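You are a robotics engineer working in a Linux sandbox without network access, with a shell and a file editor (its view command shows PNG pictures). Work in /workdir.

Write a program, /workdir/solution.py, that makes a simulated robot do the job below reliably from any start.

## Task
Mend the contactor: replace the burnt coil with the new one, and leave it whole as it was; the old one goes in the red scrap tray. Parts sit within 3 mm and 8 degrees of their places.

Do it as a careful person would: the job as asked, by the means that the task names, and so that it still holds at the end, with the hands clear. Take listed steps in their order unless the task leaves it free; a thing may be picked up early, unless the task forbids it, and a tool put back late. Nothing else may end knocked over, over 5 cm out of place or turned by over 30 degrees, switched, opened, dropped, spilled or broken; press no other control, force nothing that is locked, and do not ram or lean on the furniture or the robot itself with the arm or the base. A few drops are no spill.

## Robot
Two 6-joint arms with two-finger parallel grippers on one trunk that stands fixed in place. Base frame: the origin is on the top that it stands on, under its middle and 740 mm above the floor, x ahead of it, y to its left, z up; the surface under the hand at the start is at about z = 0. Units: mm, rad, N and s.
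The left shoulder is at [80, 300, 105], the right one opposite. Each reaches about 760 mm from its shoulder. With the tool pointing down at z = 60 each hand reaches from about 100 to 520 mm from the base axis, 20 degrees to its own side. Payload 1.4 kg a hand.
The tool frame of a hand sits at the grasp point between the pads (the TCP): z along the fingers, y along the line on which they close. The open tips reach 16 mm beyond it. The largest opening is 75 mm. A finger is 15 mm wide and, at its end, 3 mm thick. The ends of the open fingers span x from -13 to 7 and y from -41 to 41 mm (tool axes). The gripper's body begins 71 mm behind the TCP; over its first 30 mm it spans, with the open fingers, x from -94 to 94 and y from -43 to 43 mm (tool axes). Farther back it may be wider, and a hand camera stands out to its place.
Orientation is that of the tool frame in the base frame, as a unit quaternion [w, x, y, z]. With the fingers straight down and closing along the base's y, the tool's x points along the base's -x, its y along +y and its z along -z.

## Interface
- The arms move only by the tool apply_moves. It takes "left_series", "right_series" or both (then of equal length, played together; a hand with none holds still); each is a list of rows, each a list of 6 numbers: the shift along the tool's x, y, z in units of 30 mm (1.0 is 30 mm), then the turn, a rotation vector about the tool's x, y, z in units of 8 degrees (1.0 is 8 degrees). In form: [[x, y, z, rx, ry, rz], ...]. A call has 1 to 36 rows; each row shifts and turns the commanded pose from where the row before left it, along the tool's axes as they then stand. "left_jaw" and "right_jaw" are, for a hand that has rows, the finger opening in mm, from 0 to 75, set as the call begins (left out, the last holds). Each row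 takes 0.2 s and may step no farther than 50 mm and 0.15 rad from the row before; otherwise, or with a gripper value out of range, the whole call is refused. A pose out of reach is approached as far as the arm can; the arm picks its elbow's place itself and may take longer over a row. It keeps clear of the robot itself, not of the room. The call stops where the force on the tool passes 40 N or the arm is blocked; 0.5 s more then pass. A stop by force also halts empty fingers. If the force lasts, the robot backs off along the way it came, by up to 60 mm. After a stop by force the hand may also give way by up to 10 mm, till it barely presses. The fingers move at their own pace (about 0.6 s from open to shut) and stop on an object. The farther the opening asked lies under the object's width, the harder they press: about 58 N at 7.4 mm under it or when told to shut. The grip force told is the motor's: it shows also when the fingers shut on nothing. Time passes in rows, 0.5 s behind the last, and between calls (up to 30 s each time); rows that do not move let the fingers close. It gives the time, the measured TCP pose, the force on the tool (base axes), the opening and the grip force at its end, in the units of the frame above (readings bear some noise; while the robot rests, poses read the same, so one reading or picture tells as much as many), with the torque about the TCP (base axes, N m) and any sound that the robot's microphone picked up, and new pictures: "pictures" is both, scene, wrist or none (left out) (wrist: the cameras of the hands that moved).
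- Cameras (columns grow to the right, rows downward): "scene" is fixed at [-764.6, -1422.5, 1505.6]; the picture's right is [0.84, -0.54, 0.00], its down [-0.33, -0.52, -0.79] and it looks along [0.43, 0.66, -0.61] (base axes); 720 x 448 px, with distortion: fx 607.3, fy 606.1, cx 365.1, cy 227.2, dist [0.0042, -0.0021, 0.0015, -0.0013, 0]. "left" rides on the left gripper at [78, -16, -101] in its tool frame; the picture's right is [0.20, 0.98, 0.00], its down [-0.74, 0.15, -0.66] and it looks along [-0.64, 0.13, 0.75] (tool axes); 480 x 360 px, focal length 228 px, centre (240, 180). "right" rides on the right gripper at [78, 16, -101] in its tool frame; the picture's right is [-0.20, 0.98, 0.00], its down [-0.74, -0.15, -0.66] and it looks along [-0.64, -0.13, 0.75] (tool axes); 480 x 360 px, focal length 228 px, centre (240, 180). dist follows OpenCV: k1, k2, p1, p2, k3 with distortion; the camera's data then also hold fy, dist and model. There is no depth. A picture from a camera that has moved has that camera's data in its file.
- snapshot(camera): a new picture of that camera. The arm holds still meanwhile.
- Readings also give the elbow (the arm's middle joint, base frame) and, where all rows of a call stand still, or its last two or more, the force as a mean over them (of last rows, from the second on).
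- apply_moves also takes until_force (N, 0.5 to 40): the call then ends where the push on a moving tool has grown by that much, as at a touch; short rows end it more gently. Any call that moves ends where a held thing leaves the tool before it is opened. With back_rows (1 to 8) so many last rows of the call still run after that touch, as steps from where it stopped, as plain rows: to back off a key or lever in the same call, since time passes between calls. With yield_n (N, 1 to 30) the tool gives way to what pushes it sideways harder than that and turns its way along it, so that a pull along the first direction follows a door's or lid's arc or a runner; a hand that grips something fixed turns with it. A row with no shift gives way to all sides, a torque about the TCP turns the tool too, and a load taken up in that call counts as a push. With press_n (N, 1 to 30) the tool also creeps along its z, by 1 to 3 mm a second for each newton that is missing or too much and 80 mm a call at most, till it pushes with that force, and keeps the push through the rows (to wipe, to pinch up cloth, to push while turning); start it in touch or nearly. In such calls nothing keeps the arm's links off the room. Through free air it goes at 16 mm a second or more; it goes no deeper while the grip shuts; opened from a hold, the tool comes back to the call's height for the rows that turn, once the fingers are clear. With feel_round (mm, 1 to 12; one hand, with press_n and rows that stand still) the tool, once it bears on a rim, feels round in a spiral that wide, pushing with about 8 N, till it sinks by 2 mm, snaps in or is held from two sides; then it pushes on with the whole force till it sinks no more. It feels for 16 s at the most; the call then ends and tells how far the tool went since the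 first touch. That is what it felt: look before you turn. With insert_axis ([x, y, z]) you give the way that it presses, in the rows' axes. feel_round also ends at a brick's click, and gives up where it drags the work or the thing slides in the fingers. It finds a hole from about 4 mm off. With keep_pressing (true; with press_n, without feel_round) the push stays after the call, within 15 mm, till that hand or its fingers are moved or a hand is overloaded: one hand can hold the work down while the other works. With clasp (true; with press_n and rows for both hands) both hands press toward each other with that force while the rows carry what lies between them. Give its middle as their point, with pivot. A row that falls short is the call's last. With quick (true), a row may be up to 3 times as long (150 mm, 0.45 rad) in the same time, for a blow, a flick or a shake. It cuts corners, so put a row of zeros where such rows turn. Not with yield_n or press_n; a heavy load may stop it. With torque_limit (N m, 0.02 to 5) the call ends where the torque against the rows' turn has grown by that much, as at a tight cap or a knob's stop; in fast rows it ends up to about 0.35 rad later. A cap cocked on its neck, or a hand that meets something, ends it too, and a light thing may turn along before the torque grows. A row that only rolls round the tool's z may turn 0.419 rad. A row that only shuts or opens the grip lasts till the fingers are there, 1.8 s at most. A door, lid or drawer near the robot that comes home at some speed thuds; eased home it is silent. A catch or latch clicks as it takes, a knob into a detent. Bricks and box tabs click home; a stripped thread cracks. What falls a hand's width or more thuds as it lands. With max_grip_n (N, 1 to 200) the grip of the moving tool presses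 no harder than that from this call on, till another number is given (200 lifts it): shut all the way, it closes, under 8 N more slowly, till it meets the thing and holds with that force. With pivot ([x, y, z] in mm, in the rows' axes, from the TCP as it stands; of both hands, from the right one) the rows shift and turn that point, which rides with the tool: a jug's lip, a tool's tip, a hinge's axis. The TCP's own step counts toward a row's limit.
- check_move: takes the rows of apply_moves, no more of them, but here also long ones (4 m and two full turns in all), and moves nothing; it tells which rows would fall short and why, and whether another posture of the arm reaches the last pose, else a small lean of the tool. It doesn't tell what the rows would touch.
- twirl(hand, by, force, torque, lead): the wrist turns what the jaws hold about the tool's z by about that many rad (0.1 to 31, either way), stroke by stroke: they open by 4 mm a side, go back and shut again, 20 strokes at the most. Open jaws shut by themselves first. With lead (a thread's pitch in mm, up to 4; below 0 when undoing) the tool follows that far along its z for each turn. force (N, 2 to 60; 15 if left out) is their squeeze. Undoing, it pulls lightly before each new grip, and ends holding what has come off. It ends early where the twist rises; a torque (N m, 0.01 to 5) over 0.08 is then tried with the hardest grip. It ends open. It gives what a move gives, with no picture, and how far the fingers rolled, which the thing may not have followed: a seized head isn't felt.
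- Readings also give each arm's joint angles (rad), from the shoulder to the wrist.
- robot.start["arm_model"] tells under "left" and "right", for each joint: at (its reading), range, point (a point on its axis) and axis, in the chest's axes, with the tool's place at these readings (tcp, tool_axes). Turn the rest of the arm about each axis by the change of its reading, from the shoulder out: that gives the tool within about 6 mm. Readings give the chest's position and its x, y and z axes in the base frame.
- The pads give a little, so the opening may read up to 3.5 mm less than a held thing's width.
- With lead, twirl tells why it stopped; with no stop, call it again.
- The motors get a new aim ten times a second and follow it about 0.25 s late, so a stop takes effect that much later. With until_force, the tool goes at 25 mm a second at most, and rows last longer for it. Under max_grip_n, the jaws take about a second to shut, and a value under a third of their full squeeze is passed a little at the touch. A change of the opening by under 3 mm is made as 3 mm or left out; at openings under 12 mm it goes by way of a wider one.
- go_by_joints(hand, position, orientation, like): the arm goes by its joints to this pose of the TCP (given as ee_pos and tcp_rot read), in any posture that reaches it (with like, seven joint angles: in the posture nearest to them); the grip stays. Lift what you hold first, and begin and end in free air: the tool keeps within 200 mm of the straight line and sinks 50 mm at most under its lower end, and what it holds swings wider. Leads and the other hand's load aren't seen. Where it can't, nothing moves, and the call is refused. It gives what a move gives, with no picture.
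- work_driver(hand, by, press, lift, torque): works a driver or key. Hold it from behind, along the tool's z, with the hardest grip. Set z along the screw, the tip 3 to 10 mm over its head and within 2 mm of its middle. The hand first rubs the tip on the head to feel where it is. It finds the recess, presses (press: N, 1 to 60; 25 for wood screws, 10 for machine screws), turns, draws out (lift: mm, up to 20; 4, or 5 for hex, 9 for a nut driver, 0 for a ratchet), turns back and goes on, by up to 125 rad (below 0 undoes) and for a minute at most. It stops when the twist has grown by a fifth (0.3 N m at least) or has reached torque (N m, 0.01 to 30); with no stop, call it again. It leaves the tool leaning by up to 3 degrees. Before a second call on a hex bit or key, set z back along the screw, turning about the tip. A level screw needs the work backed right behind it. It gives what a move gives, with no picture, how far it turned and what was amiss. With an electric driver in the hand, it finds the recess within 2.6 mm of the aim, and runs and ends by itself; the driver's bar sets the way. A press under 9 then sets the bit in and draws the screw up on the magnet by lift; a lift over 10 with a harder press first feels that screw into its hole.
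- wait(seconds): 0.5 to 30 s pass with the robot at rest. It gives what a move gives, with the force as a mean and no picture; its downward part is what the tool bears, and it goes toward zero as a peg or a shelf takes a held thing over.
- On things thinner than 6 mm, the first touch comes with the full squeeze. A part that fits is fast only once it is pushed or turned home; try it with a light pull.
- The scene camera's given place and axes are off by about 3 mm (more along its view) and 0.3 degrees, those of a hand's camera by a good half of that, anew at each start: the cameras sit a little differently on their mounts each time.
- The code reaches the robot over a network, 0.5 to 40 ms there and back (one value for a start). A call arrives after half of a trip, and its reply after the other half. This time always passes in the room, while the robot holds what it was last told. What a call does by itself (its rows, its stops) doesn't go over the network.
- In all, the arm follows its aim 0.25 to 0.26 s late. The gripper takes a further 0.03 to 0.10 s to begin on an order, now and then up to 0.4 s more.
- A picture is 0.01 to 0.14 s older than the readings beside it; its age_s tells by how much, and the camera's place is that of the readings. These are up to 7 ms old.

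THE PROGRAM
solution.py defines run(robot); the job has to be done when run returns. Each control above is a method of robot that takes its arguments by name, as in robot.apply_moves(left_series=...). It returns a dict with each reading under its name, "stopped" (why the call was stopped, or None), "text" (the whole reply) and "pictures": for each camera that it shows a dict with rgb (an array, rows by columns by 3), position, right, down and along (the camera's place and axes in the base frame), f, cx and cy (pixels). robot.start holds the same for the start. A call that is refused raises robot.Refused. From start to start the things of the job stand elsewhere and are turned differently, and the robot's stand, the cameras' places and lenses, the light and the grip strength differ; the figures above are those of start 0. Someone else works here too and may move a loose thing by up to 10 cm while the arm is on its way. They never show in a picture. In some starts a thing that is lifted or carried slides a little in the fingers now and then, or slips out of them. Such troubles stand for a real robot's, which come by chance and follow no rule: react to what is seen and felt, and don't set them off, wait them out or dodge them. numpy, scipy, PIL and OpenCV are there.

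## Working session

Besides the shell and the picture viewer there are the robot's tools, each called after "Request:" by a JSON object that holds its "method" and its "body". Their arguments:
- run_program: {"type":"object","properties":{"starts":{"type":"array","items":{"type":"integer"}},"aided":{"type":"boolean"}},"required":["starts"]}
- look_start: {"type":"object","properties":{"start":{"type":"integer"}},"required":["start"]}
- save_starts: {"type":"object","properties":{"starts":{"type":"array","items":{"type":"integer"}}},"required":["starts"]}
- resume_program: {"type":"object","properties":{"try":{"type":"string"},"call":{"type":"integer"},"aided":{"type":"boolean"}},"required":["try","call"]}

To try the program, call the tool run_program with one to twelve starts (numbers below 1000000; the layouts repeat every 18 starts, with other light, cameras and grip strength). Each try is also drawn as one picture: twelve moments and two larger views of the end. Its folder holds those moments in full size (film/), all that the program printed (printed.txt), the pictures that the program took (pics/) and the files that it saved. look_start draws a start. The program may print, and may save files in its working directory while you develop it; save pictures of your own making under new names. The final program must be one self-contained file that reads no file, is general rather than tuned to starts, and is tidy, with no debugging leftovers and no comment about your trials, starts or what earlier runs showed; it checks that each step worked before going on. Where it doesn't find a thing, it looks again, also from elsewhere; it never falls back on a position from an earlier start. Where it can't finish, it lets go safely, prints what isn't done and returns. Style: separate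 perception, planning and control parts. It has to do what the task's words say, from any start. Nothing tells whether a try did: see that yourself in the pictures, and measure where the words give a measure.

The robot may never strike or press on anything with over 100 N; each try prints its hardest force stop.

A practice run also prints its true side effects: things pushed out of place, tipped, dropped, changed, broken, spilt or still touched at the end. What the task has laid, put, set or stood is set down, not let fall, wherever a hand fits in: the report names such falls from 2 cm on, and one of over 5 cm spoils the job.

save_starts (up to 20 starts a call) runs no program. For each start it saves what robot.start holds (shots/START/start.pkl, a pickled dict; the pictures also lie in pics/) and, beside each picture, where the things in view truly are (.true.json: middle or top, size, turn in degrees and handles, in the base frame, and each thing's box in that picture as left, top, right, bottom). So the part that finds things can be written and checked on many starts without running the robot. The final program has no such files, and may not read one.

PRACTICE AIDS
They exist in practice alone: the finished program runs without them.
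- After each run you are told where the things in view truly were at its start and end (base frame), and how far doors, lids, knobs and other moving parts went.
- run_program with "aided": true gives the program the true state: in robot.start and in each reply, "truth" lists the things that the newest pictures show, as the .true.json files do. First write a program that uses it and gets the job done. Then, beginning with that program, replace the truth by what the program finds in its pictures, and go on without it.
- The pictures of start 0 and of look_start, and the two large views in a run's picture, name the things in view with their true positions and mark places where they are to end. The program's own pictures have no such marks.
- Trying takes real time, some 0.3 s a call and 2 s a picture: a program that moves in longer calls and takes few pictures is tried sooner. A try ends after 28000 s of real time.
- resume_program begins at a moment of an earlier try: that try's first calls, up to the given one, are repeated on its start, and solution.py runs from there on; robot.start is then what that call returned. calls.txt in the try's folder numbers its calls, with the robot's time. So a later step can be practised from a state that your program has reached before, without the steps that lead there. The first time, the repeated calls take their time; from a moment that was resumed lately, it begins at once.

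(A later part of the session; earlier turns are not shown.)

```bash
cd /workdir; cat src/5_job.py
```

```text
# =============================================================================
# The job
# =============================================================================

class Job:
    """Takes the contactor apart and puts it together again, checking each step.

    What comes next is always worked out from where things are, so it can go on after a trouble."""

    MOST_STEPS, MOST_TROUBLES = 70, 16

    def __init__(self, robot):
        self.robot, self.world = robot, World()
        self.hands = {side: Hand(robot, side, self.world.calibration) for side in HANDS}
        self.eyes = Eyes(robot, self.world, self.hands)
        self.planner = Planner(self.world, self.hands)
        self.handled = None     # the loose part that fingers are round, and may have pushed
        self.stuck = False      # whether the hands have stayed where a trouble stopped them
        self.unchecked = False  # whether a trouble may have shifted something in the contactor
        self.put_off = set()    # lost things that can wait till the contactor is whole

    # ---- getting about

    def travel(self, hand, goal):
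        if np.abs(goal - hand.joints).max() > .04:
            if not hand.follow(self.planner.route(hand, goal), 16 if hand.load else 28):
                raise Trouble(f'the {hand.side} hand met something')

    def carry(self, hand, frame):
        """Bring the held part to a pose."""
        goal, room = hand.arm.solve(frame @ inv(hand.load_pose))
        if room < 0:
            raise Trouble(f'the {hand.side} arm does not reach there')
        self.travel(hand, goal)

    def park(self, but=None):
        for hand in self.hands.values():
            if hand is not but:
                self.travel(hand, self.planner.rest(hand))

    def feasible(self, hand, *tools):
        """Whether the robot can take a hand through some tool poses, its other arm parked."""
        self.park(but=hand)
        goals, room = hand.arm.solve(np.array(tools))
        try:
            legs = [self.planner.route(hand, goal, start)[4::4] if np.abs(goal - start).max() > .5
                    else [goal] for start, goal in zip([hand.joints, *goals], goals)]
        except Trouble:
            return False
        return room.min() > 0 and hand.can_follow(np.vstack(legs))

    # ---- finding things

    def survey(self):
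        """Find the leaflet, the contactor, the tray and the new coil."""
        eyes, world, pictures = self.eyes, self.world, self.robot.start['pictures']
        world.lost = {name: upright(200) for name in ('scrap tray', 'new coil')}

        def views():
            return [eyes.view(name, picture) for name, picture in pictures.items()]

        eyes.find_leaflet(views())
        for inward in (.9, .3, 1.3):
            for hand in self.hands.values():
                self.travel(hand, self.planner.lookout(hand, inward))
            pictures = {name: eyes.picture(name) for name in pictures}
            if 'leaflet' not in world.loose:
                eyes.find_leaflet(views())
            if (world.contactor_found or eyes.find_contactor(views())) and 'leaflet' in world.loose:
                break
        if not world.contactor_found:
            raise Trouble('the contactor is nowhere to be seen', 6)
        corrected = views()
        eyes.find_leaflet(corrected)
        for name in list(world.lost):
            eyes.find_standing(name, corrected, world.calibration.contactor[:3, 3], 420, least=1.5)

    def look_round(self, point, skip):
        """Views of a point: that of the scene camera, and those of a hand from two places."""
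        views = []
        for hand, joints in self.planner.viewpoints(point)[skip:skip + 6]:
            if len(views) < 2 and self.feasible(hand, hand.arm.tool(joints)):
                self.travel(hand, joints)
                views.append(self.eyes.view(hand.side))
        return [self.eyes.view('scene'), *views[::-1]]

    def hunt(self, name):
        """Look for a lost thing: round where it was last, then all over the bench."""
        last = self.world.lost[name][:3, 3]
        points = [np.array([x, y, 0]) for x, y in product((90, 330), (-380, -130, 130, 380))]
        points.sort(key=lambda point: np.linalg.norm(point - last))
        for point, skip in [(last, 0), (last, 2), *((point, 0) for point in points)]:
            views = self.look_round(point, skip)
            self.eyes.find_moved(views, point, 230)
            find = self.eyes.find_fallen if name in self.world.tumbled else self.eyes.find_standing
            if find(name, views, point, 220):
                return
        self.put_off |= {name} & {'burnt coil'}
        raise Trouble(f'the {name} is nowhere to be seen', 6)

    def look_at(self, hand, name, view=None):
        """See where a thing is now. Tells by how much that is off where it was taken to be."""
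        before, view = self.world.pose(name), view or self.eyes.view(hand.side)
        if name in self.world.seated and not view.anchored:
            raise Trouble('the contactor does not show where it should')
        if not (self.eyes.sits if name in self.world.seated else self.eyes.find_again)(name, view):
            self.world.lose(name, before)
            raise Trouble(f'the {name} does not show where it should')
        if name == 'cover' and self.world.seated == MENDED and self.eyes.stem_is_missing(view):
            self.world.lose('contact carrier', self.world.seat('contact carrier'))
            raise Trouble('the contact carrier does not show in the cover')
        twist = twist_between(before, self.world.pose(name), before[:3, 3])
        return np.linalg.norm(twist * (60, 60, 60, 1, 1, 1))

    # ---- taking a part

    def choose(self, name, place):
        """The best plan for a part that the robot can follow, and the tool pose that it begins at."""
        frame, source = self.world.pose(name), self.world.place_of(name)
        for _ in range(12):
            plans = self.planner.transfers(name, place)
            if not plans:
                break
            _, hand, grip, target, goal = plans[0]
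            there, back = (self.planner.dip(name, at, grip, where)
                           for at, where in ((frame, source), (target, goal)))
            if self.feasible(hand, *there, *back):
                return plans[0], there[0]
            if np.abs(hand.joints - self.planner.rest(hand)).max() < .2:
                self.planner.refuse(hand, back[1] if self.feasible(hand, *there) else there[1])
            self.park()
        if name in self.world.loose:
            self.world.lose(name, frame)
        raise Trouble(f'no hand can take the {name} to the {place}', 3)

    def approach(self, name, place):
        """Bring the best hand, open, over a part, wherever that is by then. Gives the plan."""
        for _ in range(5):
            plan, start = self.choose(name, place)
            hand, astray = plan.hand, self.world.astray(name)
            if abs(hand.opening - jaw_gap(plan.grip.width)) > 3:
                hand.set_jaw(jaw_gap(plan.grip.width))
            self.travel(hand, hand.arm.solve(start)[0])
            if self.look_at(hand, name) < (9 if astray else 20) and self.world.astray(name) == astray:
                grip = self.world.pose(name) @ plan.grip.pose
                if self.feasible(hand, grip):
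                    return plan
                self.planner.refuse(hand, grip)
        raise Trouble(f'the {name} does not stay in one place')

    def take(self, name, place):
        """Pick a part up, ready for its way to a place. Gives the plan."""
        plan = self.approach(name, place)
        hand, source = plan.hand, self.world.place_of(name)

        def tool(back=0):
            return backed(self.world.pose(name) @ plan.grip.pose, back)

        clear = open_height(name, self.world.pose(name), tool())
        hand.go(tool(min(clear, hand.pose[2, 3] - tool()[2, 3])), 3)
        self.handled = name if name in self.world.loose else None
        for back in (clear - 18, 0) if self.world.astray(name) else (0,):
            if not hand.feel_down(tool(back)):
                raise Trouble(f'the fingers met something on their way round the {name}')
            view = self.eyes.view(hand.side)
            if self.handled and not self.eyes.refine(name, view):
                raise Trouble(f'the {name} does not show between the fingers')
            hand.go(tool(back), 1.6)
        frame, start = self.world.pose(name), tool()
        lift = self.planner.lift(name, frame, source)
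        hand.grasp(name, frame, plan.grip)
        if name == 'cover' and source == 'contactor':
            self.unsnap(hand)
        self.handled = None
        self.world.forget(name)
        self.eyes.witnesses.pop(name, None)
        hand.rise(start, lift, 200 if source == 'bench' else 25)
        self.eyes.measure_held(hand, self.eyes.view(hand.side))
        hand.rise(hand.pose, self.planner.escape(hand))
        return plan

    def unsnap(self, hand):
        """Pull the cover up, harder and harder, till its catches let go."""
        height, hand.heard = hand.pose[2, 3], ''
        for _ in range(18):
            hand.push_straight(4)
            if 'pop' in hand.heard or hand.pose[2, 3] > height + 10:
                return
            if hand.force[2] < -34:
                break
        hand.release()
        raise Trouble('the cover does not come off')

    # ---- putting a part down

    def put_down(self, hand, target, place):
        """Set the held part down on the bench or in the tray, and see that it stands there."""
        name, lift = hand.load, self.planner.lift(hand.load, target, place)
        self.carry(hand, raised(target, lift))
        view = self.eyes.view(hand.side)
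        seen = self.eyes.measure_held(hand, view)
        if place == 'bench':
            self.check_spot(view, name, target)
        else:
            target = self.check_tray(hand, view) @ target
        tool = target @ inv(hand.load_pose)
        hand.go(raised(tool, min(lift, max(20, hand.pose[2, 3] - tool[2, 3]))), 4)
        if not hand.set_down(raised(tool, 3)) or hand.pose[2, 3] > tool[2, 3] + (10 if seen else 28):
            self.world.shunned.append(target[:3, 3])
            raise Trouble(f'the {name} did not come to rest on the {place}')
        self.world.put(name, SHAPES[name].settled(hand.release(), SHAPES[name].levels(target)[0]))
        self.handled = name
        hand.rise(hand.pose, max(lift, open_height(name, target, hand.pose)))
        self.look_at(hand, name)
        self.handled = None

    def check_spot(self, view, name, target):
        """See that nothing has been moved to where a part is to be set down."""
        if len(self.world.shunned) < 4 and not self.eyes.bare(view, name, target):
            self.world.shunned.append(target[:3, 3])
            self.eyes.find_moved([view, self.eyes.view('scene')], target[:3, 3], 300)
            raise Trouble(f'the place for the {name} is not free')

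    def check_tray(self, hand, view):
        """See that the tray is about where it was. Gives the shift to where it shows now."""
        before = self.world.pose('scrap tray')
        self.look_at(hand, 'scrap tray', view)
        now = self.world.pose('scrap tray')
        if np.linalg.norm((now - before)[:2, 3]) > 25 or abs(now[:3, 0] @ before[:3, 0]) < .96:
            raise Trouble('the scrap tray has been moved')
        return upright(*(now - before)[:3, 3])

    def line_up(self, hand, aim, height, tolerance):
        """Bring the held part over a pose in its seat's frame, by what the camera shows of both."""
        for _ in range(7):
            view = self.eyes.view(hand.side)
            if not self.eyes.measure_held(hand, view):
                raise Trouble(f'the {hand.load} does not show in the fingers')
            if not view.anchored and tolerance < 2:
                raise Trouble(f'the seat of the {hand.load} does not show')
            level = np.clip(self.offset(hand)[2], height - 1.5, height + 3)
            goal = raised(self.world.seat(hand.load) @ aim, level) @ inv(hand.load_pose)
            if hand.miss(goal) < tolerance:
                return
            if hand.miss(goal) < 4:
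                hand.nudge(goal)
            else:
                hand.go(goal, 3)
            tolerance *= 1.1

    def offset(self, hand):
        """Where the held part is in its seat's frame."""
        return (inv(self.world.seat(hand.load)) @ hand.held_pose)[:3, 3]

    def sink(self, hand, aim, height):
        """Lower the held part to a height over its seat, or into it. Tells whether it got there."""
        tool = raised(self.world.seat(hand.load) @ aim, max(height, 2)) @ inv(hand.load_pose)
        if not height:
            hand.set_down(tool)
        elif hand.feel_down(tool):
            return True
        self.eyes.measure_held(hand, self.eyes.view(hand.side))
        if self.offset(hand)[2] > height + 3.8:
            return False
        return bool(height) or hand.load != 'cover' or self.snap(hand)

    def peek(self, hand, height):
        """Look at the contactor from beside it, before the held part comes to hide it."""
        near = np.copysign(80, self.offset(hand)[1])
        for side in (near, -near):
            frame = self.world.seat(hand.load) @ upright(0, side, height)
            if self.feasible(hand, frame @ inv(hand.load_pose)):
                self.carry(hand, frame)
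                self.eyes.measure_held(hand, self.eyes.view(hand.side))
                return

    def fit_in(self, hand, target):
        """Seat the held part in the contactor, and see that it sits there.

        Where it hangs on a rim, it is lifted and tried again a little to one side. If that does
        not help, the part under it is suspected."""
        name, gates, misses = hand.load, PARTS[hand.load].gates, []
        turn = upright(yaw=np.pi * ((inv(self.world.seat(name)) @ target)[0, 0] < 0))
        if name == 'cover':
            self.peek(hand, gates[0] + 3)
        self.carry(hand, raised(self.world.seat(name) @ turn, gates[0] + 3))
        hand.heard = ''
        for gate, below in zip(gates, (*gates[1:], 0)):
            while True:
                aim = upright(*likeliest_seat(misses)) @ turn
                self.line_up(hand, aim, gate, 2.5 if gate == gates[0] else .9)
                if self.sink(hand, aim, below):
                    break
                misses.append(self.offset(hand))
                if len(misses) == 14:
                    self.world.tumbled.update(self.world.seated[-1:])
                    raise Trouble(f'the {name} does not go into its seat')
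                hand.relax()
                hand.go(raised(hand.pose, max(3, gate + 1 - misses[-1][2])), 2.5, 8)
        frame = hand.release()
        self.world.seated += (name,)
        self.world.tumbled.discard(name)
        hand.rise(hand.pose, open_height(name, frame, hand.pose))
        self.look_at(hand, name)

    def snap(self, hand):
        """Press the cover down, harder and harder. Tells whether its catches took."""
        for _ in range(18):
            taken = 'snap' in hand.heard or 'click' in hand.heard
            hand.push_straight(-4)
            if taken or np.linalg.norm(hand.force) > 31:
                break
        return 'snap' in hand.heard or 'click' in hand.heard

    def bring(self, name, place):
        plan = self.take(name, place)
        if plan.place == 'contactor':
            self.fit_in(plan.hand, plan.target)
        else:
            self.put_down(plan.hand, plan.target, plan.place)

    # ---- after a trouble

    def back_off(self, hand):
        """Take stock of what a hand holds, and draw it up out of whatever it is in."""
        if hand.slipped:
            self.world.lose(hand.load, hand.held_pose)
            hand.load = None
        hand.relax()
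        if hand.load:
            self.world.forget(hand.load)
            hand.rise(hand.pose, self.planner.escape(hand), 25)
        else:
            if hand.squeeze > 5:
                hand.set_jaw(jaw_gap(hand.opening))
            hand.rise(hand.pose, 160 - hand.pose[2, 3])

    def unload(self, hand):
        """Put down what a hand holds, to take it afresh from there."""
        self.eyes.measure_held(hand, self.eyes.view(hand.side))
        for plan in self.planner.unloadings(hand):
            tool = plan.target @ plan.grip.pose
            lift = self.planner.lift(hand.load, plan.target, plan.place)
            if self.feasible(hand, raised(tool, lift), tool):
                return self.put_down(hand, plan.target, plan.place)
        raise Trouble(f'there is no place for the {hand.load}')

    def recover(self):
        if self.handled in self.world.loose:
            self.world.lose(self.handled, self.world.loose[self.handled])
        self.handled = None
        for hand in self.hands.values():
            self.back_off(hand)
        self.stuck = False

    # ---- the whole

    def steps_left(self):
        """The parts that still have to be brought somewhere, in order, each with its place."""
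        seated = self.world.seated
        sound = [part == due and part not in self.world.tumbled for part, due in zip(seated, MENDED)]
        right = [*sound, False].index(False)
        steps = [(name, 'bench') for name in seated[right:][::-1] if name != 'burnt coil']
        scrap = [('burnt coil', 'scrap tray')] * (not self.world.in_tray('burnt coil'))
        fill = [(name, 'contactor') for name in MENDED[right:]]
        return steps + (fill + scrap if 'burnt coil' in self.world.lost else scrap + fill)

    def advance(self):
        """Do what comes next. Tells whether anything was left to do."""
        world = self.world
        laden = [hand for hand in self.hands.values() if hand.load]
        missed = [name for name in world.lost if name not in self.put_off or world.seated == MENDED]
        strays = [name for name in world.loose if world.astray(name)
                  and not (name == 'burnt coil' and world.in_tray(name))]
        if self.stuck:
            self.recover()
        elif not world.contactor_found:
            self.survey()
        elif laden:
            self.unload(laden[0])
        elif missed:
            self.hunt(missed[0])
        elif strays:
            top = max(strays, key=lambda name: SHAPES[name].levels(world.pose(name))[0])
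            self.bring(top, 'scrap tray' if top == 'burnt coil' else 'bench')
        elif self.unchecked and 'new coil' in world.seated:
            self.approach(world.seated[-1], 'bench')
            self.unchecked = False
        elif self.steps_left():
            self.unchecked = False
            self.bring(*self.steps_left()[0])
        else:
            self.park()
            return False
        return True

    def work(self):
        """Do the job. Tells whether it is done."""
        troubles = 0
        for _ in range(self.MOST_STEPS):
            try:
                if not self.advance():
                    return True
            except Trouble as trouble:
                print(f'Trouble: {trouble}.')
                troubles += trouble.weight
                self.stuck = self.unchecked = True
                self.planner.whim = min(troubles - 1, 4)
                if troubles >= self.MOST_TROUBLES:
                    break
        return False

    def let_go(self):
        """Leave off: set down what is held, at worst right where it is, and take the hands away."""
        with suppress(Trouble):
            self.recover()
        for hand in self.hands.values():
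            with suppress(Trouble):
                if hand.load:
                    self.unload(hand)
            with suppress(Trouble):
                if hand.load:
                    hand.set_down(raised(hand.pose, -SHAPES[hand.load].levels(hand.held_pose)[0]))
                    hand.release()
            with suppress(Trouble):
                self.back_off(hand)
                self.travel(hand, self.planner.rest(hand))


def run(robot):
    job = Job(robot)
    if job.work():
        print('Done: the new coil is in, the contactor is whole, the burnt coil is in the scrap tray.')
    else:
        job.let_go()
        print('Not done:', '; '.join(f'{name} to the {place}' for name, place in job.steps_left()))
```

```bash
cd /workdir; cat src/3_planning.py
```

```text
# =============================================================================
# Planning
# =============================================================================

# pose: that of the tool in the part's frame; width: that of the part between the fingers.
Grip = namedtuple('Grip', 'cost pose width')
# target: the pose in which the part is to be left; place: what it is then in or on.
Plan = namedtuple('Plan', 'cost hand grip target place')


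def ranked(options):
    """The possible ones of some grips or plans, cheapest first."""
    return sorted((option for option in options if option.cost < np.inf), key=lambda o: o.cost)


# ---- keeping clear

def gaps(points, bodies, exact=False):
    """For each point, a lower bound on its distance from the nearest of some bodies."""
    points = np.asarray(points, np.float32)
    least = np.full(points.shape[:-1], np.inf, np.float32)
    for body in bodies:
        local = apply(inv(body.pose).astype(np.float32), points.reshape(-1, 3)).T
        for planes in body.shape.planes if exact else body.shape.bulk:
            gap = (planes[:, :3] @ local + planes[:, 3:]).max(0) - body.slack
            least = np.minimum(least, gap.reshape(least.shape))
    return least


@lru_cache
def hand_outline(opening, fine=False):
    """Balls (x, y, z, radius in the tool frame) that outline a hand."""
    points = [np.unique(gripper_shape(opening).corners, axis=0),
              lattice((-90, -46, -64), (8, 46, -64), 12 if fine else 33)]
    if fine:
        z, far, *faces = np.transpose(FINGER[::-1])
        points.append([(x, side * (opening / 2 + np.interp(level, z, y)), level)
                       for level, y, side in product(range(16, -60, -4), faces, (-1, 1))
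                       for x in np.linspace(np.interp(level, z, far), 7, 6)])
    balls = [(80, 0, -105, 30), (40, 0, -112, 20), (-44, 0, -120, 42), (-44, 0, -170, 45)]
    return np.r_[np.pad(np.vstack(points), ((0, 0), (0, 1))), balls]


def clearance(arm, joints, outline, bodies):
    """How far the hand and the forearm stay from some bodies, and from the bench."""
    tool, points, _ = arm.chain(joints)
    share = np.linspace(0, 1, 5)[:, None]
    forearm = points[..., 2:3, :] * (1 - share) + points[..., 3:4, :] * share
    centres = np.concatenate([apply(tool, outline[:, :3]), forearm], -2)
    radii = np.r_[outline[:, 3], [45] * 5]
    return (gaps(centres, bodies) - radii).min(-1), (centres[..., 2] - radii).min(-1)


def between(knots, count):
    """Evenly spaced postures on the straight pieces between knots (the second last axis)."""
    share = np.arange(1, count + 1)[:, None] / count
    pieces = knots[..., :-1, None, :] * (1 - share) + knots[..., 1:, None, :] * share
    return np.concatenate([knots[..., :1, :], pieces.reshape(knots.shape[:-2] + (-1, 6))], -2)


def detours(arm, start, goal):
    """Pairs of postures to pass through: over the straight way, at various heights."""
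    line = between(np.array([start, goal]), 4)
    tools = arm.tool(line)
    low, high = sorted(tools[[0, -1], 2, 3])
    levels = np.array([low + 25, high, high + 20, high + 50])
    joints, room = arm.solve(np.array([[raised(tool, level - tool[2, 3]) for level in levels]
                                       for tool in tools]))
    stops = [(i, joints[i, j]) for i, j in np.argwhere(room > .02)]
    return np.array([line[[1, 3]]] + [(a, b) for (i, a), (j, b) in product(stops, stops) if i < j])


def route(arm, start, goal, outline, bodies, cruise, laden):
    """A path of postures that keeps clear of some bodies, and at a cruising height over the bench.

    A load is carried no higher than need be."""
    def cheapest(vias):
        ends = np.ones((len(vias), 1, 1))
        paths = between(np.concatenate([ends * start, vias, ends * goal], 1), 12)
        clear, height = clearance(arm, paths, outline, bodies)
        steps = (np.linalg.norm(np.diff(arm.tool(paths)[..., :3, 3], axis=1), axis=2)
                 + 60 * np.linalg.norm(np.diff(paths, axis=1), axis=2))
        toll = (1 + (np.maximum(0, 32 - clear) / 9) ** 2 + (np.maximum(0, cruise - height) / 12) ** 2
                + laden * (height / 70) ** 2)
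        best = (steps * np.maximum(toll[:, 1:], toll[:, :-1])).sum(1).argmin()
        return vias[best], paths[best], clear[best], height[best], np.cumsum(np.r_[0, steps[best]])

    vias, random = detours(arm, start, goal), np.random.default_rng(0)
    for spread in (.3, .25, .2, .15, .1, .07, .05, .03):
        best, path, clear, height, way = cheapest(vias)
        clear = np.minimum(clear, height)
        wanted = np.minimum(clear[0] + way / 5, clear[-1] + (way[-1] - way) / 5).clip(max=24)
        if (clear >= wanted - 2).all() and not (laden and height.max() > height[[0, -1]].max() + 35):
            break
        shaken = best + spread * random.normal(size=(60, 2, 6)) * (1, 1, 1, 1, .5, 1)
        vias = np.r_[best[None], shaken.clip(*(arm.limits + (.06, -.06)).T)]
    if clear.min() < min(6, clear[0] - 4, clear[-1] - 4):
        raise Trouble('there is no clear way for the arm')
    return path


# ---- grips

def jaw_gap(width):
    """The opening with which the fingers go round something of that width."""
    return int(min(75, width + 18))


# For each axis of a part, the turn that makes fingers which close along y close along that axis.
ACROSS = {'x': rot([0, 0, np.pi / 2]), 'y': np.eye(3), 'z': rot([np.pi / 2, 0, 0])}


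def usual_grips(name, for_contactor):
    """Grips from above on an upright part. A coil on the bench may be held either way."""
    part = PARTS[name]
    faces = part.faces[:2 if 'coil' in name and not for_contactor else 1]
    best = 5 if name == 'cover' else 15   # the tilt from which the camera sees past the part
    return [Grip(abs(tilt - best) / 12, pose(ACROSS[axis], (0, 0, part.grip))
                 @ pointing_down(0, *np.radians([way, tilt])), width)
            for (axis, width, _), way, tilt in product(faces, (0, 180), range(0, 41, 5))]


@lru_cache
def pinches(name):
    """Grips on a part from all round and of all depths. The more of the pads bears, the better."""
    shape, grips = SHAPES[name], []
    part, pad = [Body(shape, slack=0)], lattice((-28, 0, -13), (7, 0, 16), 2)
    pad = pad[pad[:, 0] > np.interp(pad[:, 2], *np.transpose(FINGER[::-1])[:2])]
    tries = np.array([pointing_down(0, *np.radians([way, tilt])) @ upright(-2, 0, depth - 16)
                      for way, tilt, depth in product((0, 180), range(0, 360, 6), range(-18, 19, 3))])
    for axis, width, middle in PARTS[name].faces:
        tools, outline = pose(ACROSS[axis], middle) @ tries, hand_outline(jaw_gap(width - 12), True)
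        areas = np.min([4 * (gaps(apply(tools, pad + (0, y, 0)), part, True) < 0).sum(1)
                        for y in (1 - width / 2, width / 2 - 1)], 0)
        clear = (gaps(apply(tools, outline[:, :3]), part, True) - outline[:, 3]).min(1)
        levers = np.linalg.norm(apply(inv(tools), shape.mass_centre[None])[:, 0] - (2, 0, 8), axis=1)
        grips += [Grip(2 + (400 + 10 * lever) / area + 10 / (80 - width), tool, width)
                  for tool, area, lever, free in zip(tools, areas, levers, clear > 2)
                  if free and area > 45]
    return grips


def cramp(name, grip, frame, bodies=()):
    """What it costs if the hand slants much, or has little room on its way down to a part at a pose."""
    tool, outline = frame @ grip.pose, hand_outline(jaw_gap(grip.width), True)
    tilt = np.pi - slant(tool)
    if tilt > 1:
        return np.inf
    points, foot = apply(tool, outline[:, :3]), SHAPES[name].levels(frame)[0]
    clear = (points[:, 2] - outline[:, 3]).min() - foot * (foot < 6)
    if bodies and clear > 2:
        way = [points, *(apply(backed(tool, back), outline[:, :3]) for back in (6, 14, 25))]
        clear = min(clear, (gaps(way, bodies, True) - outline[:, 3]).min() + 1)
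    return 2 * tilt ** 2 + 15 / clear if clear > 2 else np.inf


def leaned(name, stance, grip):
    """A stance, or a pose that drops gently into it, if that spares the hand much slant."""
    shape, tool = SHAPES[name], stance @ grip.pose
    axis, excess = -np.sign(tool[2, 0]) * tool[:3, 1], np.pi - slant(tool) - .55
    if not .15 < excess < 1.1 or abs(axis[2]) > .2:
        return stance
    return shape.resting(rot(min(excess, .6 * shape.tipping(stance, axis)) * axis) @ stance[:3, :3])


def leaving(name, grip, stance):
    """What it costs to leave a part in a stance from a grip."""
    frame = leaned(name, stance, grip)
    return cramp(name, grip, frame) + 3 * np.linalg.norm(frame[2, :3] - stance[2, :3])


@lru_cache
def righting_grips(name):
    """For each stance of a part, grips that bring it nearer to upright, with all the cost to come."""
    grips, stances = pinches(name), SHAPES[name].stances
    taking = np.array([[6 + grip.cost + cramp(name, grip, stance, [Body(SHAPES[name], stance)])
                        for grip in grips] for stance in stances])
    leave = np.array([[leaving(name, grip, stance) for grip in grips] for stance in stances])
    ahead = np.r_[0, [np.inf] * (len(stances) - 1)]
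    for _ in range(4):
        totals = taking + (leave + ahead[:, None]).min(0)
        ahead[1:] = totals[1:].min(1)
    return [ranked(grip._replace(cost=cost) for grip, cost in zip(grips, row)) for row in totals]


def distinct(plans, count):
    """For each hand, the first few of some plans whose grips differ in more than depth."""
    kinds = {}
    for plan in plans:
        turn = tuple((3 * plan.grip.pose[:3, :3]).round().ravel())
        kinds.setdefault(plan.hand, {}).setdefault(turn, plan)
    return [plan for kind in kinds.values() for plan in list(kind.values())[:count]]


def open_height(name, frame, tool):
    """How far over a tool pose its open fingers are well clear of a part."""
    return SHAPES[name].levels(frame)[1] - tool[2, 3] + 42


def likeliest_seat(misses):
    """How far off its seeming place a seat most likely is, given the offsets that missed it.

    The pictures tell least about x, as the camera looks that way."""
    offsets = grid(.5, 12)

    def catches(tries):
        return .8 * np.exp(-((np.reshape(tries, (-1, 1, 3)) - offsets)[..., :2] / 1.15) ** 4).prod(2)

    odds = bell(offsets, 0, (1, .6, 1)) + .3 * bell(offsets, 0, (3.5, 1.2, 1))
    return offsets[(catches(offsets) @ (odds * (1 - catches(misses)).prod(0))).argmax()]


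class Planner:
    """Chooses hands, grips, places and ways."""

    def __init__(self, world, hands):
        self.world, self.hands = world, hands
        self.random = np.random.default_rng(0)
        self.whim = 0   # by how much costs are shaken, so that what has failed is not repeated
        self.refused = {side: [] for side in hands}   # tool poses that a hand cannot be taken to

    def _shaken(self, cost):
        return cost + self.whim * self.random.random()

    def obstacles(self, hand, *but, resting=False):
        """What a hand has to keep clear of; the other arm is where it is, or at rest."""
        bodies = self.world.bodies(*but) + [Body(MAST, slack=6), Body(FEET, slack=5)]
        for other in self.hands.values():
            if other is not hand:
                bodies += other.bodies(35, self.rest(other) if resting else None)
        return bodies

    # ---- postures and ways

    @staticmethod
    def rest(hand):
        """The posture in which an arm is out of the way."""
        position = hand.arm.foot + (150, 105 * HANDS[hand.side], 185)
        return hand.arm.solve(pointing_down(position, 0, .35))[0]

    @staticmethod
    def lookout(hand, inward):
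        """The posture from which a hand's camera looks over the bench, turned inward."""
        side = HANDS[hand.side]
        position = hand.arm.foot + (170 * np.cos(inward / 4), -side * 170 * np.sin(inward / 4), 185)
        return hand.arm.solve(pointing_down(position, -side * inward, .3))[0]

    def viewpoints(self, point):
        """Hands and postures from which a camera sees a point well: best first, no two alike."""
        found, chosen, point = [], [], np.array([*point[:2], 20])
        for hand in self.hands.values():
            bearing, bodies = np.arctan2(*(point - hand.arm.foot)[1::-1]), self.obstacles(hand, resting=True)
            for distance, pitch, swing in product((250, 310, 400, 520), (.2, .45, .7, .95), (-1, -.5, 0, .5, 1)):
                eye = point - distance * pointing_down(point, bearing + swing, pitch)[:3, 2]
                tool = pointing_down(eye, bearing + swing, pitch - .35) @ upright(*-hand.mount[:3, 3])
                joints, room = hand.arm.solve(tool)
                clear, height = clearance(hand.arm, joints, hand_outline(75), bodies)
                if room > .05 and clear > 20 and height > 110:
                    hidden = gaps(np.linspace(eye, point, 30)[:-4], self.world.bodies()).min() < 0
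                    found.append((self._shaken(distance / 70 + pitch + 3 * hidden), hand, joints, eye))
        for _, hand, joints, eye in sorted(found, key=lambda item: item[0]):
            if all(np.linalg.norm(eye - other) > 130 for _, _, other in chosen):
                chosen.append((hand, joints, eye))
        return [(hand, joints) for hand, joints, _ in chosen]

    def route(self, hand, goal, start=None):
        outline = hand_outline(round(hand.opening))
        if hand.load:
            load = apply(hand.load_pose, lattice(SHAPES[hand.load].low, SHAPES[hand.load].high, 35))
            outline = np.r_[outline, np.pad(load, ((0, 0), (0, 1)))]
        cruise = 130 if self.world.lost else 58
        return route(hand.arm, hand.joints if start is None else start, goal, outline,
                     self.obstacles(hand), cruise, bool(hand.load))

    def lift(self, name, frame, place):
        """How far a part at some pose has to rise to be clear of a place."""
        level = {'contactor': self.world.contactor(name).shape.high[2] + 15, 'scrap tray': 65}
        return max(30, level.get(place, 0) - SHAPES[name].levels(frame)[0])

    def escape(self, hand):
        """How far a laden hand has to rise for its load to be clear of what is under it."""
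        name, frame = hand.load, hand.held_pose
        level = {'contactor': self.world.contactor().shape.high[2] + 15, 'scrap tray': 65}
        return level.get(self.world.place_of(name, frame), 30) - SHAPES[name].levels(frame)[0]

    def hover(self, name, frame, grip, place):
        """How high over its grip on a part the hand comes and goes."""
        return max(self.lift(name, frame, place), open_height(name, frame, frame @ grip.pose))

    def dip(self, name, frame, grip, place):
        """The tool poses on the way down to a grip on a part, and up again."""
        height = self.hover(name, frame, grip, place)
        return [backed(frame @ grip.pose, back) for back in (height, 0, height)]

    def refuse(self, hand, tool):
        self.refused[hand.side].append(tool)

    # ---- grips and places

    def strain(self, hand, name, grips, frames, place):
        """For each grip and each pose of a part, how awkward it is there; inf where impossible."""
        tools = frames @ np.array([grip.pose for grip in grips])[:, None]
        height = min(self.hover(name, frames[0], grip, place) for grip in grips) + 8
        joints, room = hand.arm.solve(np.array([tools, raised(tools, height)]))
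        cost, usable = np.full(tools.shape[:2], np.inf), room.min(0) > .03
        for refused in self.refused[hand.side]:
            usable &= np.abs((tools - refused) * (100, 100, 100, 1)).max((2, 3)) > 12
        if usable.any():
            joints, room = joints[:, usable], room[:, usable].min(0)
            bodies = self.obstacles(hand, name, *{place} & {'contactor'}, resting=True)
            outline = hand_outline(jaw_gap(min(grip.width for grip in grips)))
            clear = clearance(hand.arm, joints, outline, bodies)[0].min(0)
            reach = np.linalg.norm(tools[usable, :2, 3] - hand.arm.foot[:2], axis=1)
            cost[usable] = np.where(clear > 2, (
                10 * np.maximum(0, .25 - room) + np.maximum(0, 30 - clear) ** 2 / 120
                + np.abs(joints[0, :, 5]) / 2 + np.abs(reach - 290) / 100
                + np.maximum(0, 210 - reach) / 20), np.inf)
        return cost

    def options(self, name, grips, frames, place):
        """The hands and grips that can serve one of some poses, as plans, best first."""
        plans = []
        for hand in self.hands.values() if grips else ():
            for grip, costs in zip(grips, self.strain(hand, name, grips, frames, place)):
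                cost = self._shaken(grip.cost + costs.min())
                plans.append(Plan(cost, hand, grip, frames[costs.argmin()], place))
        return ranked(plans)

    def targets(self, name, place):
        """The upright poses in which a part may be left at a place, and what each costs."""
        if place == 'bench':
            return self.spots(name)
        if place == 'contactor':
            frames = self.world.seat(name) @ turns((0, 180) if 'coil' in name else (0,))
            return frames, np.zeros(len(frames))
        frames = np.array([upright(x, 0, TRAY_FLOOR) @ turn
                           for x, turn in product((-22, 0, 22), turns(range(0, 360, 30)))])
        return self.world.pose(place) @ frames, np.abs(frames[:, 0, 3]) / 20

    def spots(self, name):
        """Free poses for a part on the bench round the contactor, and what each costs."""
        middle = self.world.calibration.contactor[:3, 3]
        places = middle + grid(30, 11)
        distance = np.linalg.norm(places - middle, axis=1)
        bodies = self.world.bodies(name) + [Body(MAST, slack=70), Body(FEET, slack=25)]
        free = gaps(places + (0, 0, 5), bodies, True) - np.hypot(*SHAPES[name].high[:2])
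        cost = distance / 100 + np.maximum(0, 45 - free) / 15
        for other in set(self.world.loose) & set(PARTS) - {name}:
            apart = np.linalg.norm(places - self.world.loose[other][:3, 3], axis=1)
            cost += np.maximum(0, (170 if other == 'new coil' else 120) - apart) / 10
        for thing in {'leaflet'} & set(self.world.loose):
            passing = gaps(np.linspace(middle, places, 9)[3:] + (0, 0, 60), [self.world.body(thing)])
            cost += np.maximum(0, 70 - passing.min(0)) / 15
        for point in self.world.shunned:
            cost += np.maximum(0, 110 - np.linalg.norm(places - point, axis=1)) / 5
        keep = np.flatnonzero((free > 5) & (distance < 330) & (places[:, 0] > 60))
        headings = turns(range(0, 360, 30))
        frames = [upright(*place) @ turn for place, turn in product(places[keep], headings)]
        return np.array(frames).reshape(-1, 4, 4), np.repeat(cost[keep], len(headings))

    def setdowns(self, name, pickups, stance, place='bench', onward=()):
        """Plans that follow some pickups by laying the part at a place in a stance.

        If onward plans are given, one of their grips has to be able to take it from there."""
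        places, costs = self.targets(name, place)
        plans = []
        if onward and len(places):
            costs = costs + 5 + np.min([
                plan.cost + self.strain(plan.hand, name, [plan.grip], places @ stance, place)[0]
                for plan in distinct(onward, 3)], 0)
        places, costs = places[costs < np.inf], costs[costs < np.inf]
        for pickup in distinct(pickups, 8) if len(places) else ():
            if sum(plan.hand is pickup.hand for plan in ranked(plans)) < 4:
                frames = places @ leaned(name, stance, pickup.grip)
                total = pickup.cost + costs + self.strain(pickup.hand, name, [pickup.grip], frames, place)[0]
                for _ in range(2):
                    target = frames[total.argmin()]
                    plans.append(pickup._replace(cost=total.min(), target=target, place=place))
                    total[np.linalg.norm(frames[:, :3, 3] - target[:3, 3], axis=1) < 70] = np.inf
        return ranked(plans)

    def deliveries(self, name, place):
        """Plans that take an upright part to a place, or on the bench to where that is easier."""
        source, plans, onward = self.world.place_of(name), [], ()
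        pickups = self.options(name, usual_grips(name, source == 'contactor'),
                               self.world.pose(name)[None], source)
        if place != 'bench':
            (frames, costs), grips = self.targets(name, place), usual_grips(name, place == 'contactor')
            for pickup in pickups:
                if pickup.grip.width in [grip.width for grip in grips]:
                    total = costs + self.strain(pickup.hand, name, [pickup.grip], frames, place)[0]
                    plans.append(pickup._replace(cost=pickup.cost + total.min(),
                                                 target=frames[total.argmin()], place=place))
            onward = self.options(name, grips, frames, place)[:1]
            if not onward or min([plan.cost for plan in plans], default=np.inf) < 13:
                return ranked(plans)
        return ranked(plans + self.setdowns(name, pickups, np.eye(4), onward=onward))

    def rightings(self, name, pickups, place):
        """Plans that follow some pickups by standing the part upright on the bench, or a step
        nearer to that. In the scrap tray it may lie any way up."""
        branches, plans = [], []
        for lying, (stance, grips) in enumerate(zip(SHAPES[name].stances, righting_grips(name))):
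            usable = ranked(plan._replace(cost=plan.cost + leaving(name, plan.grip, stance))
                            for plan in pickups)
            if usable and (not lying or place == 'scrap tray'):
                branches.append((usable[0].cost, usable, stance, place, ()))
            elif usable and grips:
                onward = [Plan(grip.cost, hand, grip, None, place)
                          for grip, hand in product(grips, self.hands.values())]
                branches.append((usable[0].cost + grips[0].cost, usable, stance, place, onward))
        for bound, *branch in sorted(branches, key=lambda branch: branch[0]):
            if not plans or bound < plans[0].cost:
                plans = ranked(plans + self.setdowns(name, *branch))
        return plans

    def transfers(self, name, place):
        """Plans for taking a part to the 'bench', 'scrap tray' or 'contactor', or toward it."""
        world, frame = self.world, self.world.pose(name)
        plans = self.deliveries(name, place) if world.over_seat(name) or not world.astray(name) else []
        if plans or name in world.seated:
            return plans
        near = [body._replace(slack=min(body.slack, 2)) for body in world.bodies(name)
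                if gaps([frame[:3, 3]], [body])[0] < 160]
        near.append(Body(SHAPES[name], frame))
        grips = ranked(grip._replace(cost=grip.cost + cramp(name, grip, frame, near))
                       for grip in usual_grips(name, True) + pinches(name))
        pickups = self.options(name, grips, frame[None], world.place_of(name))
        return (place == 'scrap tray' and self.rightings(name, pickups, place)
                or self.rightings(name, pickups, 'bench'))

    def unloadings(self, hand):
        """Plans for putting what a hand holds on the bench, or in the tray if it is scrap.

        At worst the fingertips touch down a little before it does."""
        grips = [Grip(3 * back, inv(hand.load_pose) @ upright(z=-back), hand.load_width) for back in (0, 6, 12)]
        pickups = [Plan(grip.cost, hand, grip, None, None) for grip in grips]
        scrap = hand.load == 'burnt coil' and 'scrap tray' in self.world.loose
        return [plan for place in ['scrap tray'] * scrap + ['bench']
                for plan in self.rightings(hand.load, pickups, place)[:6]]
```

```bash
cd /workdir; cat src/4_control.py
```

```text
# =============================================================================
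# Control
# =============================================================================

class Hand:
    """One arm and its gripper. Postures and poses are true ones, not the motors' readings."""

    FRICTION = np.radians([.26, .5, .5, .4, .4, .38])   # how far a command has to lead its joint
    LANDING = np.radians(.12)                           # how far off a joint comes to rest
    WEIGHTS = np.array([45, 45, 45, 1, 1, .4])          # what counts in a pose's error

    def __init__(self, robot, side, calibration):
        self.robot, self.side, self.calibration = robot, side, calibration
        self.arm = Kinematics(robot.start, side)
        self.heard = ''
        self._read(robot.start)
        self.mount = inv(self.arm.tool(self.reading)) @ reported_camera(robot.start['pictures'][side])
        self.command, self.friction, self.sag = self.reading.copy(), self.FRICTION.copy(), np.zeros(6)
        self.load, self.load_width = None, 0
        self.load_pose = self.gripped_at = None   # in the tool frame: now, and at its last firm hold

    def _read(self, reply):
        self.reading = np.array(reply[f'{self.side}_joint angles'])[JOINTS]
        self.opening = reply[f'{self.side}_grip_width']
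        self.squeeze = reply[f'{self.side}_finger_force']
        self.force = np.array(reply[f'{self.side}_force'])
        self.heard += str(reply.get('heard') or '')

    @property
    def joints(self):
        return self.reading + self.calibration.joint_errors(self.side)

    @property
    def pose(self):
        return self.arm.tool(self.joints)

    @property
    def held_pose(self):
        return self.pose @ self.load_pose

    @property
    def slipped(self):
        """Whether the part that it took has left the fingers."""
        return self.load is not None and self.opening < self.load_width - 5

    def bodies(self, slack, joints=None):
        """The arm, the gripper and what it holds, as they are or in another posture."""
        joints = self.joints if joints is None else joints
        tool = self.arm.tool(joints)
        bodies = [Body(self.arm.links(joints), slack=slack),
                  Body(gripper_shape(round(self.opening)), tool, slack)]
        if self.load is not None:
            bodies.append(Body(SHAPES[self.load], tool @ self.load_pose, slack + 1))
        return bodies

    # ---- talking to the robot

    def _rows(self, commands):
        tools = self.arm.tool(np.array([self.command, *commands]))
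        steps = inv(tools[:-1]) @ tools[1:]
        return np.c_[steps[:, :3, 3] / 30, rotvec(steps[:, :3, :3]) / np.radians(8)].tolist()

    def _paced(self, commands, pace):
        """Commands respaced into rows of at most pace mm, which start and end gently."""
        commands = np.array([self.command, *commands])
        rows = np.array(self._rows(commands[1:]))
        effort = np.maximum(np.linalg.norm(rows[:, :3], axis=1) * 30 / pace,
                            np.linalg.norm(rows[:, 3:], axis=1) * 1.3)
        marks = np.r_[0, np.cumsum(effort + 1e-9)]
        count = int(marks[-1]) + 3
        speeds = np.minimum(1, np.minimum(np.arange(count), np.arange(count)[::-1]) / 3 + 1 / 3)
        at = np.cumsum(speeds) / speeds.sum() * marks[-1]
        return np.transpose([np.interp(at, marks, joint) for joint in commands.T])

    def _send(self, commands, **options):
        """Play commands, row by row. Tells whether they ran to their end."""
        commands = np.array([*commands, commands[-1]])
        for first in range(0, len(commands), 36):
            batch, before = commands[first:first + 36], self.reading
            try:
                reply = self.robot.apply_moves(**{f'{self.side}_series': self._rows(batch)}, **options)
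            except self.robot.Refused as refusal:
                raise Trouble(f'a move was refused: {refusal}') from refusal
            self._read(reply)
            self.calibration.loosen(self.side, np.abs(self.reading - before))
            short = 'out of reach' in reply['text']
            self.command = self.reading if reply['stopped'] or short else batch[-1]
            if self.slipped:
                raise Trouble(f'the {self.load} slipped out of the fingers')
            if short:
                raise Trouble(f'the {self.side} arm cannot go where it should')
            if reply['stopped']:
                return False
        return True

    def can_follow(self, path):
        """Whether the robot finds nothing in the way of its arm along a path."""
        commands = path[np.linspace(0, len(path) - 1, min(len(path), 30)).astype(int)]
        rows = self._rows(commands - self.calibration.joint_errors(self.side))
        return 'would fall short' not in self.robot.check_move(**{f'{self.side}_series': rows})['text']

    # ---- moving through free air

    def follow(self, path, pace):
        """Follow a path, leading each joint by its friction. Tells whether nothing stopped it."""
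        path = np.array([self.reading, *path - self.calibration.joint_errors(self.side)])
        leads = [np.zeros(6)]
        for step in np.diff(path, axis=0):
            leads.append(np.clip(leads[-1] + 5 * step / self.friction, -1, 1))
        commands = path[1:] + self.sag + leads[1:] * self.friction
        if not self._send(self._paced(commands, pace)):
            return False
        turned = np.abs(self.reading - path[0])
        error = (path[-1] - self.reading).clip(-.01, .01) * (np.abs(leads[-1]) > .95) * (turned > .003)
        self.sag = self.sag + error * np.where(turned.max() > .15, .55, .3)
        self.friction = np.clip(self.friction + .12 * error * leads[-1],
                                .6 * self.FRICTION, 1.8 * self.FRICTION)
        return True

    def line(self, target):
        """The postures on the straight way to a tool pose."""
        start = self.pose
        twist = twist_between(start, target, start[:3, 3])
        count = int(np.linalg.norm(twist[3:]) / 2 + np.linalg.norm(twist[:3]) / .02) + 1
        path, room = self.arm.solve(np.array(
            [twisted(start, twist * i / count, start[:3, 3]) for i in range(1, count + 1)]))
        if room.min() < 0:
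            raise Trouble(f'the {self.side} arm does not reach there')
        return path

    def error(self, target):
        """The weighted twist to a tool pose, about the held part's foot or the grasp point."""
        point = (self.pose if self.load is None else self.held_pose)[:3, 3]
        return twist_between(self.pose, target, point) * self.WEIGHTS, point

    def miss(self, target):
        return np.linalg.norm(self.error(target)[0])

    def nudge(self, target):
        """Make a small correction with few joints, as each one that moves lands a little off."""
        (error, point), (_, points, axes) = self.error(target), self.arm.chain(self.joints)
        effects = (np.c_[axes, np.cross(axes, point - points)] * self.WEIGHTS).T
        choices = []
        for used in list(product((0, 1), repeat=6))[1:]:
            step = np.linalg.lstsq(effects * used, error, rcond=1e-6)[0]
            cost = np.sum((effects @ step - error) ** 2) + np.sum((self.LANDING * effects * used) ** 2)
            choices.append((cost, step))
        step = min(choices, key=lambda choice: choice[0])[1]
        step = np.sign(step) * np.maximum(np.abs(step), 1.3 * self.LANDING) * (np.abs(step) > 1e-4)
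        self.follow(self.joints + step[None], 6)

    def go(self, target, tolerance=2., pace=14):
        """Go straight to a tool pose, and correct till the readings agree."""
        for _ in range(4):
            if self.miss(target) < tolerance:
                break
            if self.miss(target) < 4:
                self.nudge(target)
            elif not self.follow(self.line(target), pace):
                raise Trouble(f'the {self.side} hand met something')

    def rise(self, tool, height, stride=200):
        """Draw back from a tool pose as far toward a height as the arm can, stride by stride."""
        start = np.linalg.norm(self.pose[:3, 3] - tool[:3, 3])
        while height > start and self.arm.solve(backed(tool, height))[1] < .02:
            height -= 5
        for back in np.linspace(start, height, int(np.ceil(max(0, height - start) / stride)) + 1)[1:]:
            self.go(backed(tool, back), 3 if stride < 50 else 6, 8 if stride < 50 else 14)

    # ---- moving in touch

    def push(self, *offset):
        """Shift the command, whether or not the hand follows. Gives how far the hand has sunk."""
        height = self.pose[2, 3]
        command, room = self.arm.solve(upright(*offset) @ self.arm.tool(self.command))
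        if room < 0:
            raise Trouble(f'the {self.side} arm does not reach there')
        if not self._send(self._paced([command], 6)):
            raise Trouble(f'the {self.side} hand met something hard')
        return height - self.pose[2, 3]

    def push_straight(self, step):
        """Push or pull harder by a step up, giving way to what pushes the hand sideways."""
        self.push(*(self.force[:2] / 2).clip(-2, 2), step)

    def feel_down(self, target):
        """Go down to a tool pose, in steps too short for the soft arm to press hard on anything.

        Tells whether the way was free."""
        for _ in range(16):
            steps = max(1, int(np.ceil((self.pose[2, 3] - target[2, 3]) / 16)))
            path, habits = np.array_split(self.line(target), steps)[0], (self.sag, self.friction)
            stopped = not self.follow(path, 5)
            lag = self.pose[2, 3] - self.arm.tool(path[-1])[2, 3]
            if stopped or lag > 4 and self.push(0, 0, -5) < 1.5:
                self.sag, self.friction = habits
                return False
            if steps == 1:
                return True
        return False

    def set_down(self, target):
        """Go down to a tool pose, and on till the hand stays behind its command.

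        Tells whether it does: what it holds then rests on something."""
        if not self.feel_down(target):
            return True
        lag = 0
        for _ in range(8):
            lag += 4 - self.push(0, 0, -4)
            if lag >= 5:
                return True
        return False

    def relax(self):
        """Stop pushing, and stay there."""
        self._send(self._paced([self.reading + self.sag], 6))

    # ---- the fingers

    def set_jaw(self, opening):
        self._send([self.command] * 3, **{f'{self.side}_jaw': float(opening)})

    def grasp(self, name, frame, grip):
        """Close on a part at a pose, which that centres and squares between the pads."""
        self.set_jaw(grip.width - 10)
        if abs(self.opening - grip.width + 1) > 3.5 or self.squeeze < 8:
            raise Trouble(f'the fingers did not close on the {name}')
        held = inv(self.pose) @ frame
        _, across, _, middle = (held @ grip.pose)[:3].T
        square = np.r_[np.cross(across * np.sign(across[1]), (0, 1, 0)), 0, -middle[1], 0]
        self.load, self.load_width = name, self.opening
        self.load_pose = self.gripped_at = twisted(held, square, middle)

    def release(self):
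        """Open the fingers. Gives the pose in which the part was left."""
        self.relax()
        frame, self.load = self.held_pose, None
        self.set_jaw(jaw_gap(self.load_width + 1))
        return frame
```

```bash
cd /workdir; cat dev/lg dev/tr.py | head -80; grep -n "Trouble\|HEARD" runs/028_start76/log.txt | cut -c1-170 | head -60
```

```text
#!/bin/sh
# lg run from to : log lines between two call numbers
d=/workdir/runs/$1
awk -v a=$2 -v b=$3 '/^\[/{n=substr($0,2,index($0," t")-2)+0} n>=a&&n<=b' $d/log.txt | grep -v -E "snapshot|^ *(File|~|\^|try:|self\.|return)|> (go|nudge|travel|park|look_at)" | sed -E 's/ +/ /g; s/ t ?[0-9.]+\]/]/; s/ C=.*//; s/anchored=/a=/; s/ \{.until_force.: ([0-9]+)\}/ uf\1/' | cut -c1-${4:-200}
"""tr.py run name: the true poses of a thing over a run"""
import pickle,glob,sys
last=None
for f in sorted(glob.glob(f'/workdir/runs/{sys.argv[1]}/vw/*.pkl'),key=lambda f:int(f.split('/')[-1].split('_')[0])):
    n=int(f.split('/')[-1].split('_')[0])
    if len(sys.argv)>3 and not int(sys.argv[3])<=n<=int(sys.argv[4]): continue
    for k,t in pickle.load(open(f,'rb'))['truth'].items():
        s=(t['centre'],t.get('yaw'),t.get('tilt'))
        if sys.argv[2] in k and s!=last: print(n,*s,end=' | '); last=s
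print()
60:[ 27 t  73.5]        move left 4r d=[-3.04  0.01 -2.67]  -> [ 243.2 -112.1  111.3] F[-0.2 -1.1 -2.3] w57.8 g54.5 HEARD pop  
227:[ 92 t 197.8]          move right 4r d=[ 0. -0.  0.] {'right_jaw': 31.5} -> [228.4 -23.  128.1] F[-0.4 -1.7 -0.5] w31.5 g0.0 HEARD thud  
229:[ 93 t 199.4]          TROUBLE Trouble('the armature slipped out of the fingers')
542:[208 t 475.6]          TROUBLE Trouble('the new coil slipped out of the fingers')
708:[265 t 654.2]          TROUBLE Trouble('the new coil slipped out of the fingers')
782:[291 t 740.3]          TROUBLE Trouble('the new coil slipped out of the fingers')
859:[316 t 827.1]          TROUBLE Trouble('the new coil slipped out of the fingers')
946:[347 t 911.6]          TROUBLE Trouble('the new coil slipped out of the fingers')
1197:[440 t1130.5]          TROUBLE Trouble('the armature slipped out of the fingers')
1584:[575 t1380.8]        TROUBLE Trouble('the contact carrier does not show where it should')
1701:[615 t1460.8]      TROUBLE Trouble('the armature does not show where it should')
2064:[749 t1726.2]            TROUBLE Trouble('the cover slipped out of the fingers')
2943:[1248 t2567.4]        TROUBLE Trouble('the seat of the cover does not show')
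3439:[1491 t2999.7]        TROUBLE Trouble('the seat of the cover does not show')
4014:[1785 t3506.1]        TROUBLE Trouble('the seat of the cover does not show')
4570:[2065 t3993.3]        TROUBLE Trouble('the seat of the cover does not show')
5003:[2269 t4353.1]        TROUBLE Trouble('the seat of the cover does not show')
5033:[2278 t4378.5]            TROUBLE Trouble('the cover slipped out of the fingers')
5037:[2279 t4381.0]        TROUBLE Trouble('the cover slipped out of the fingers')
```

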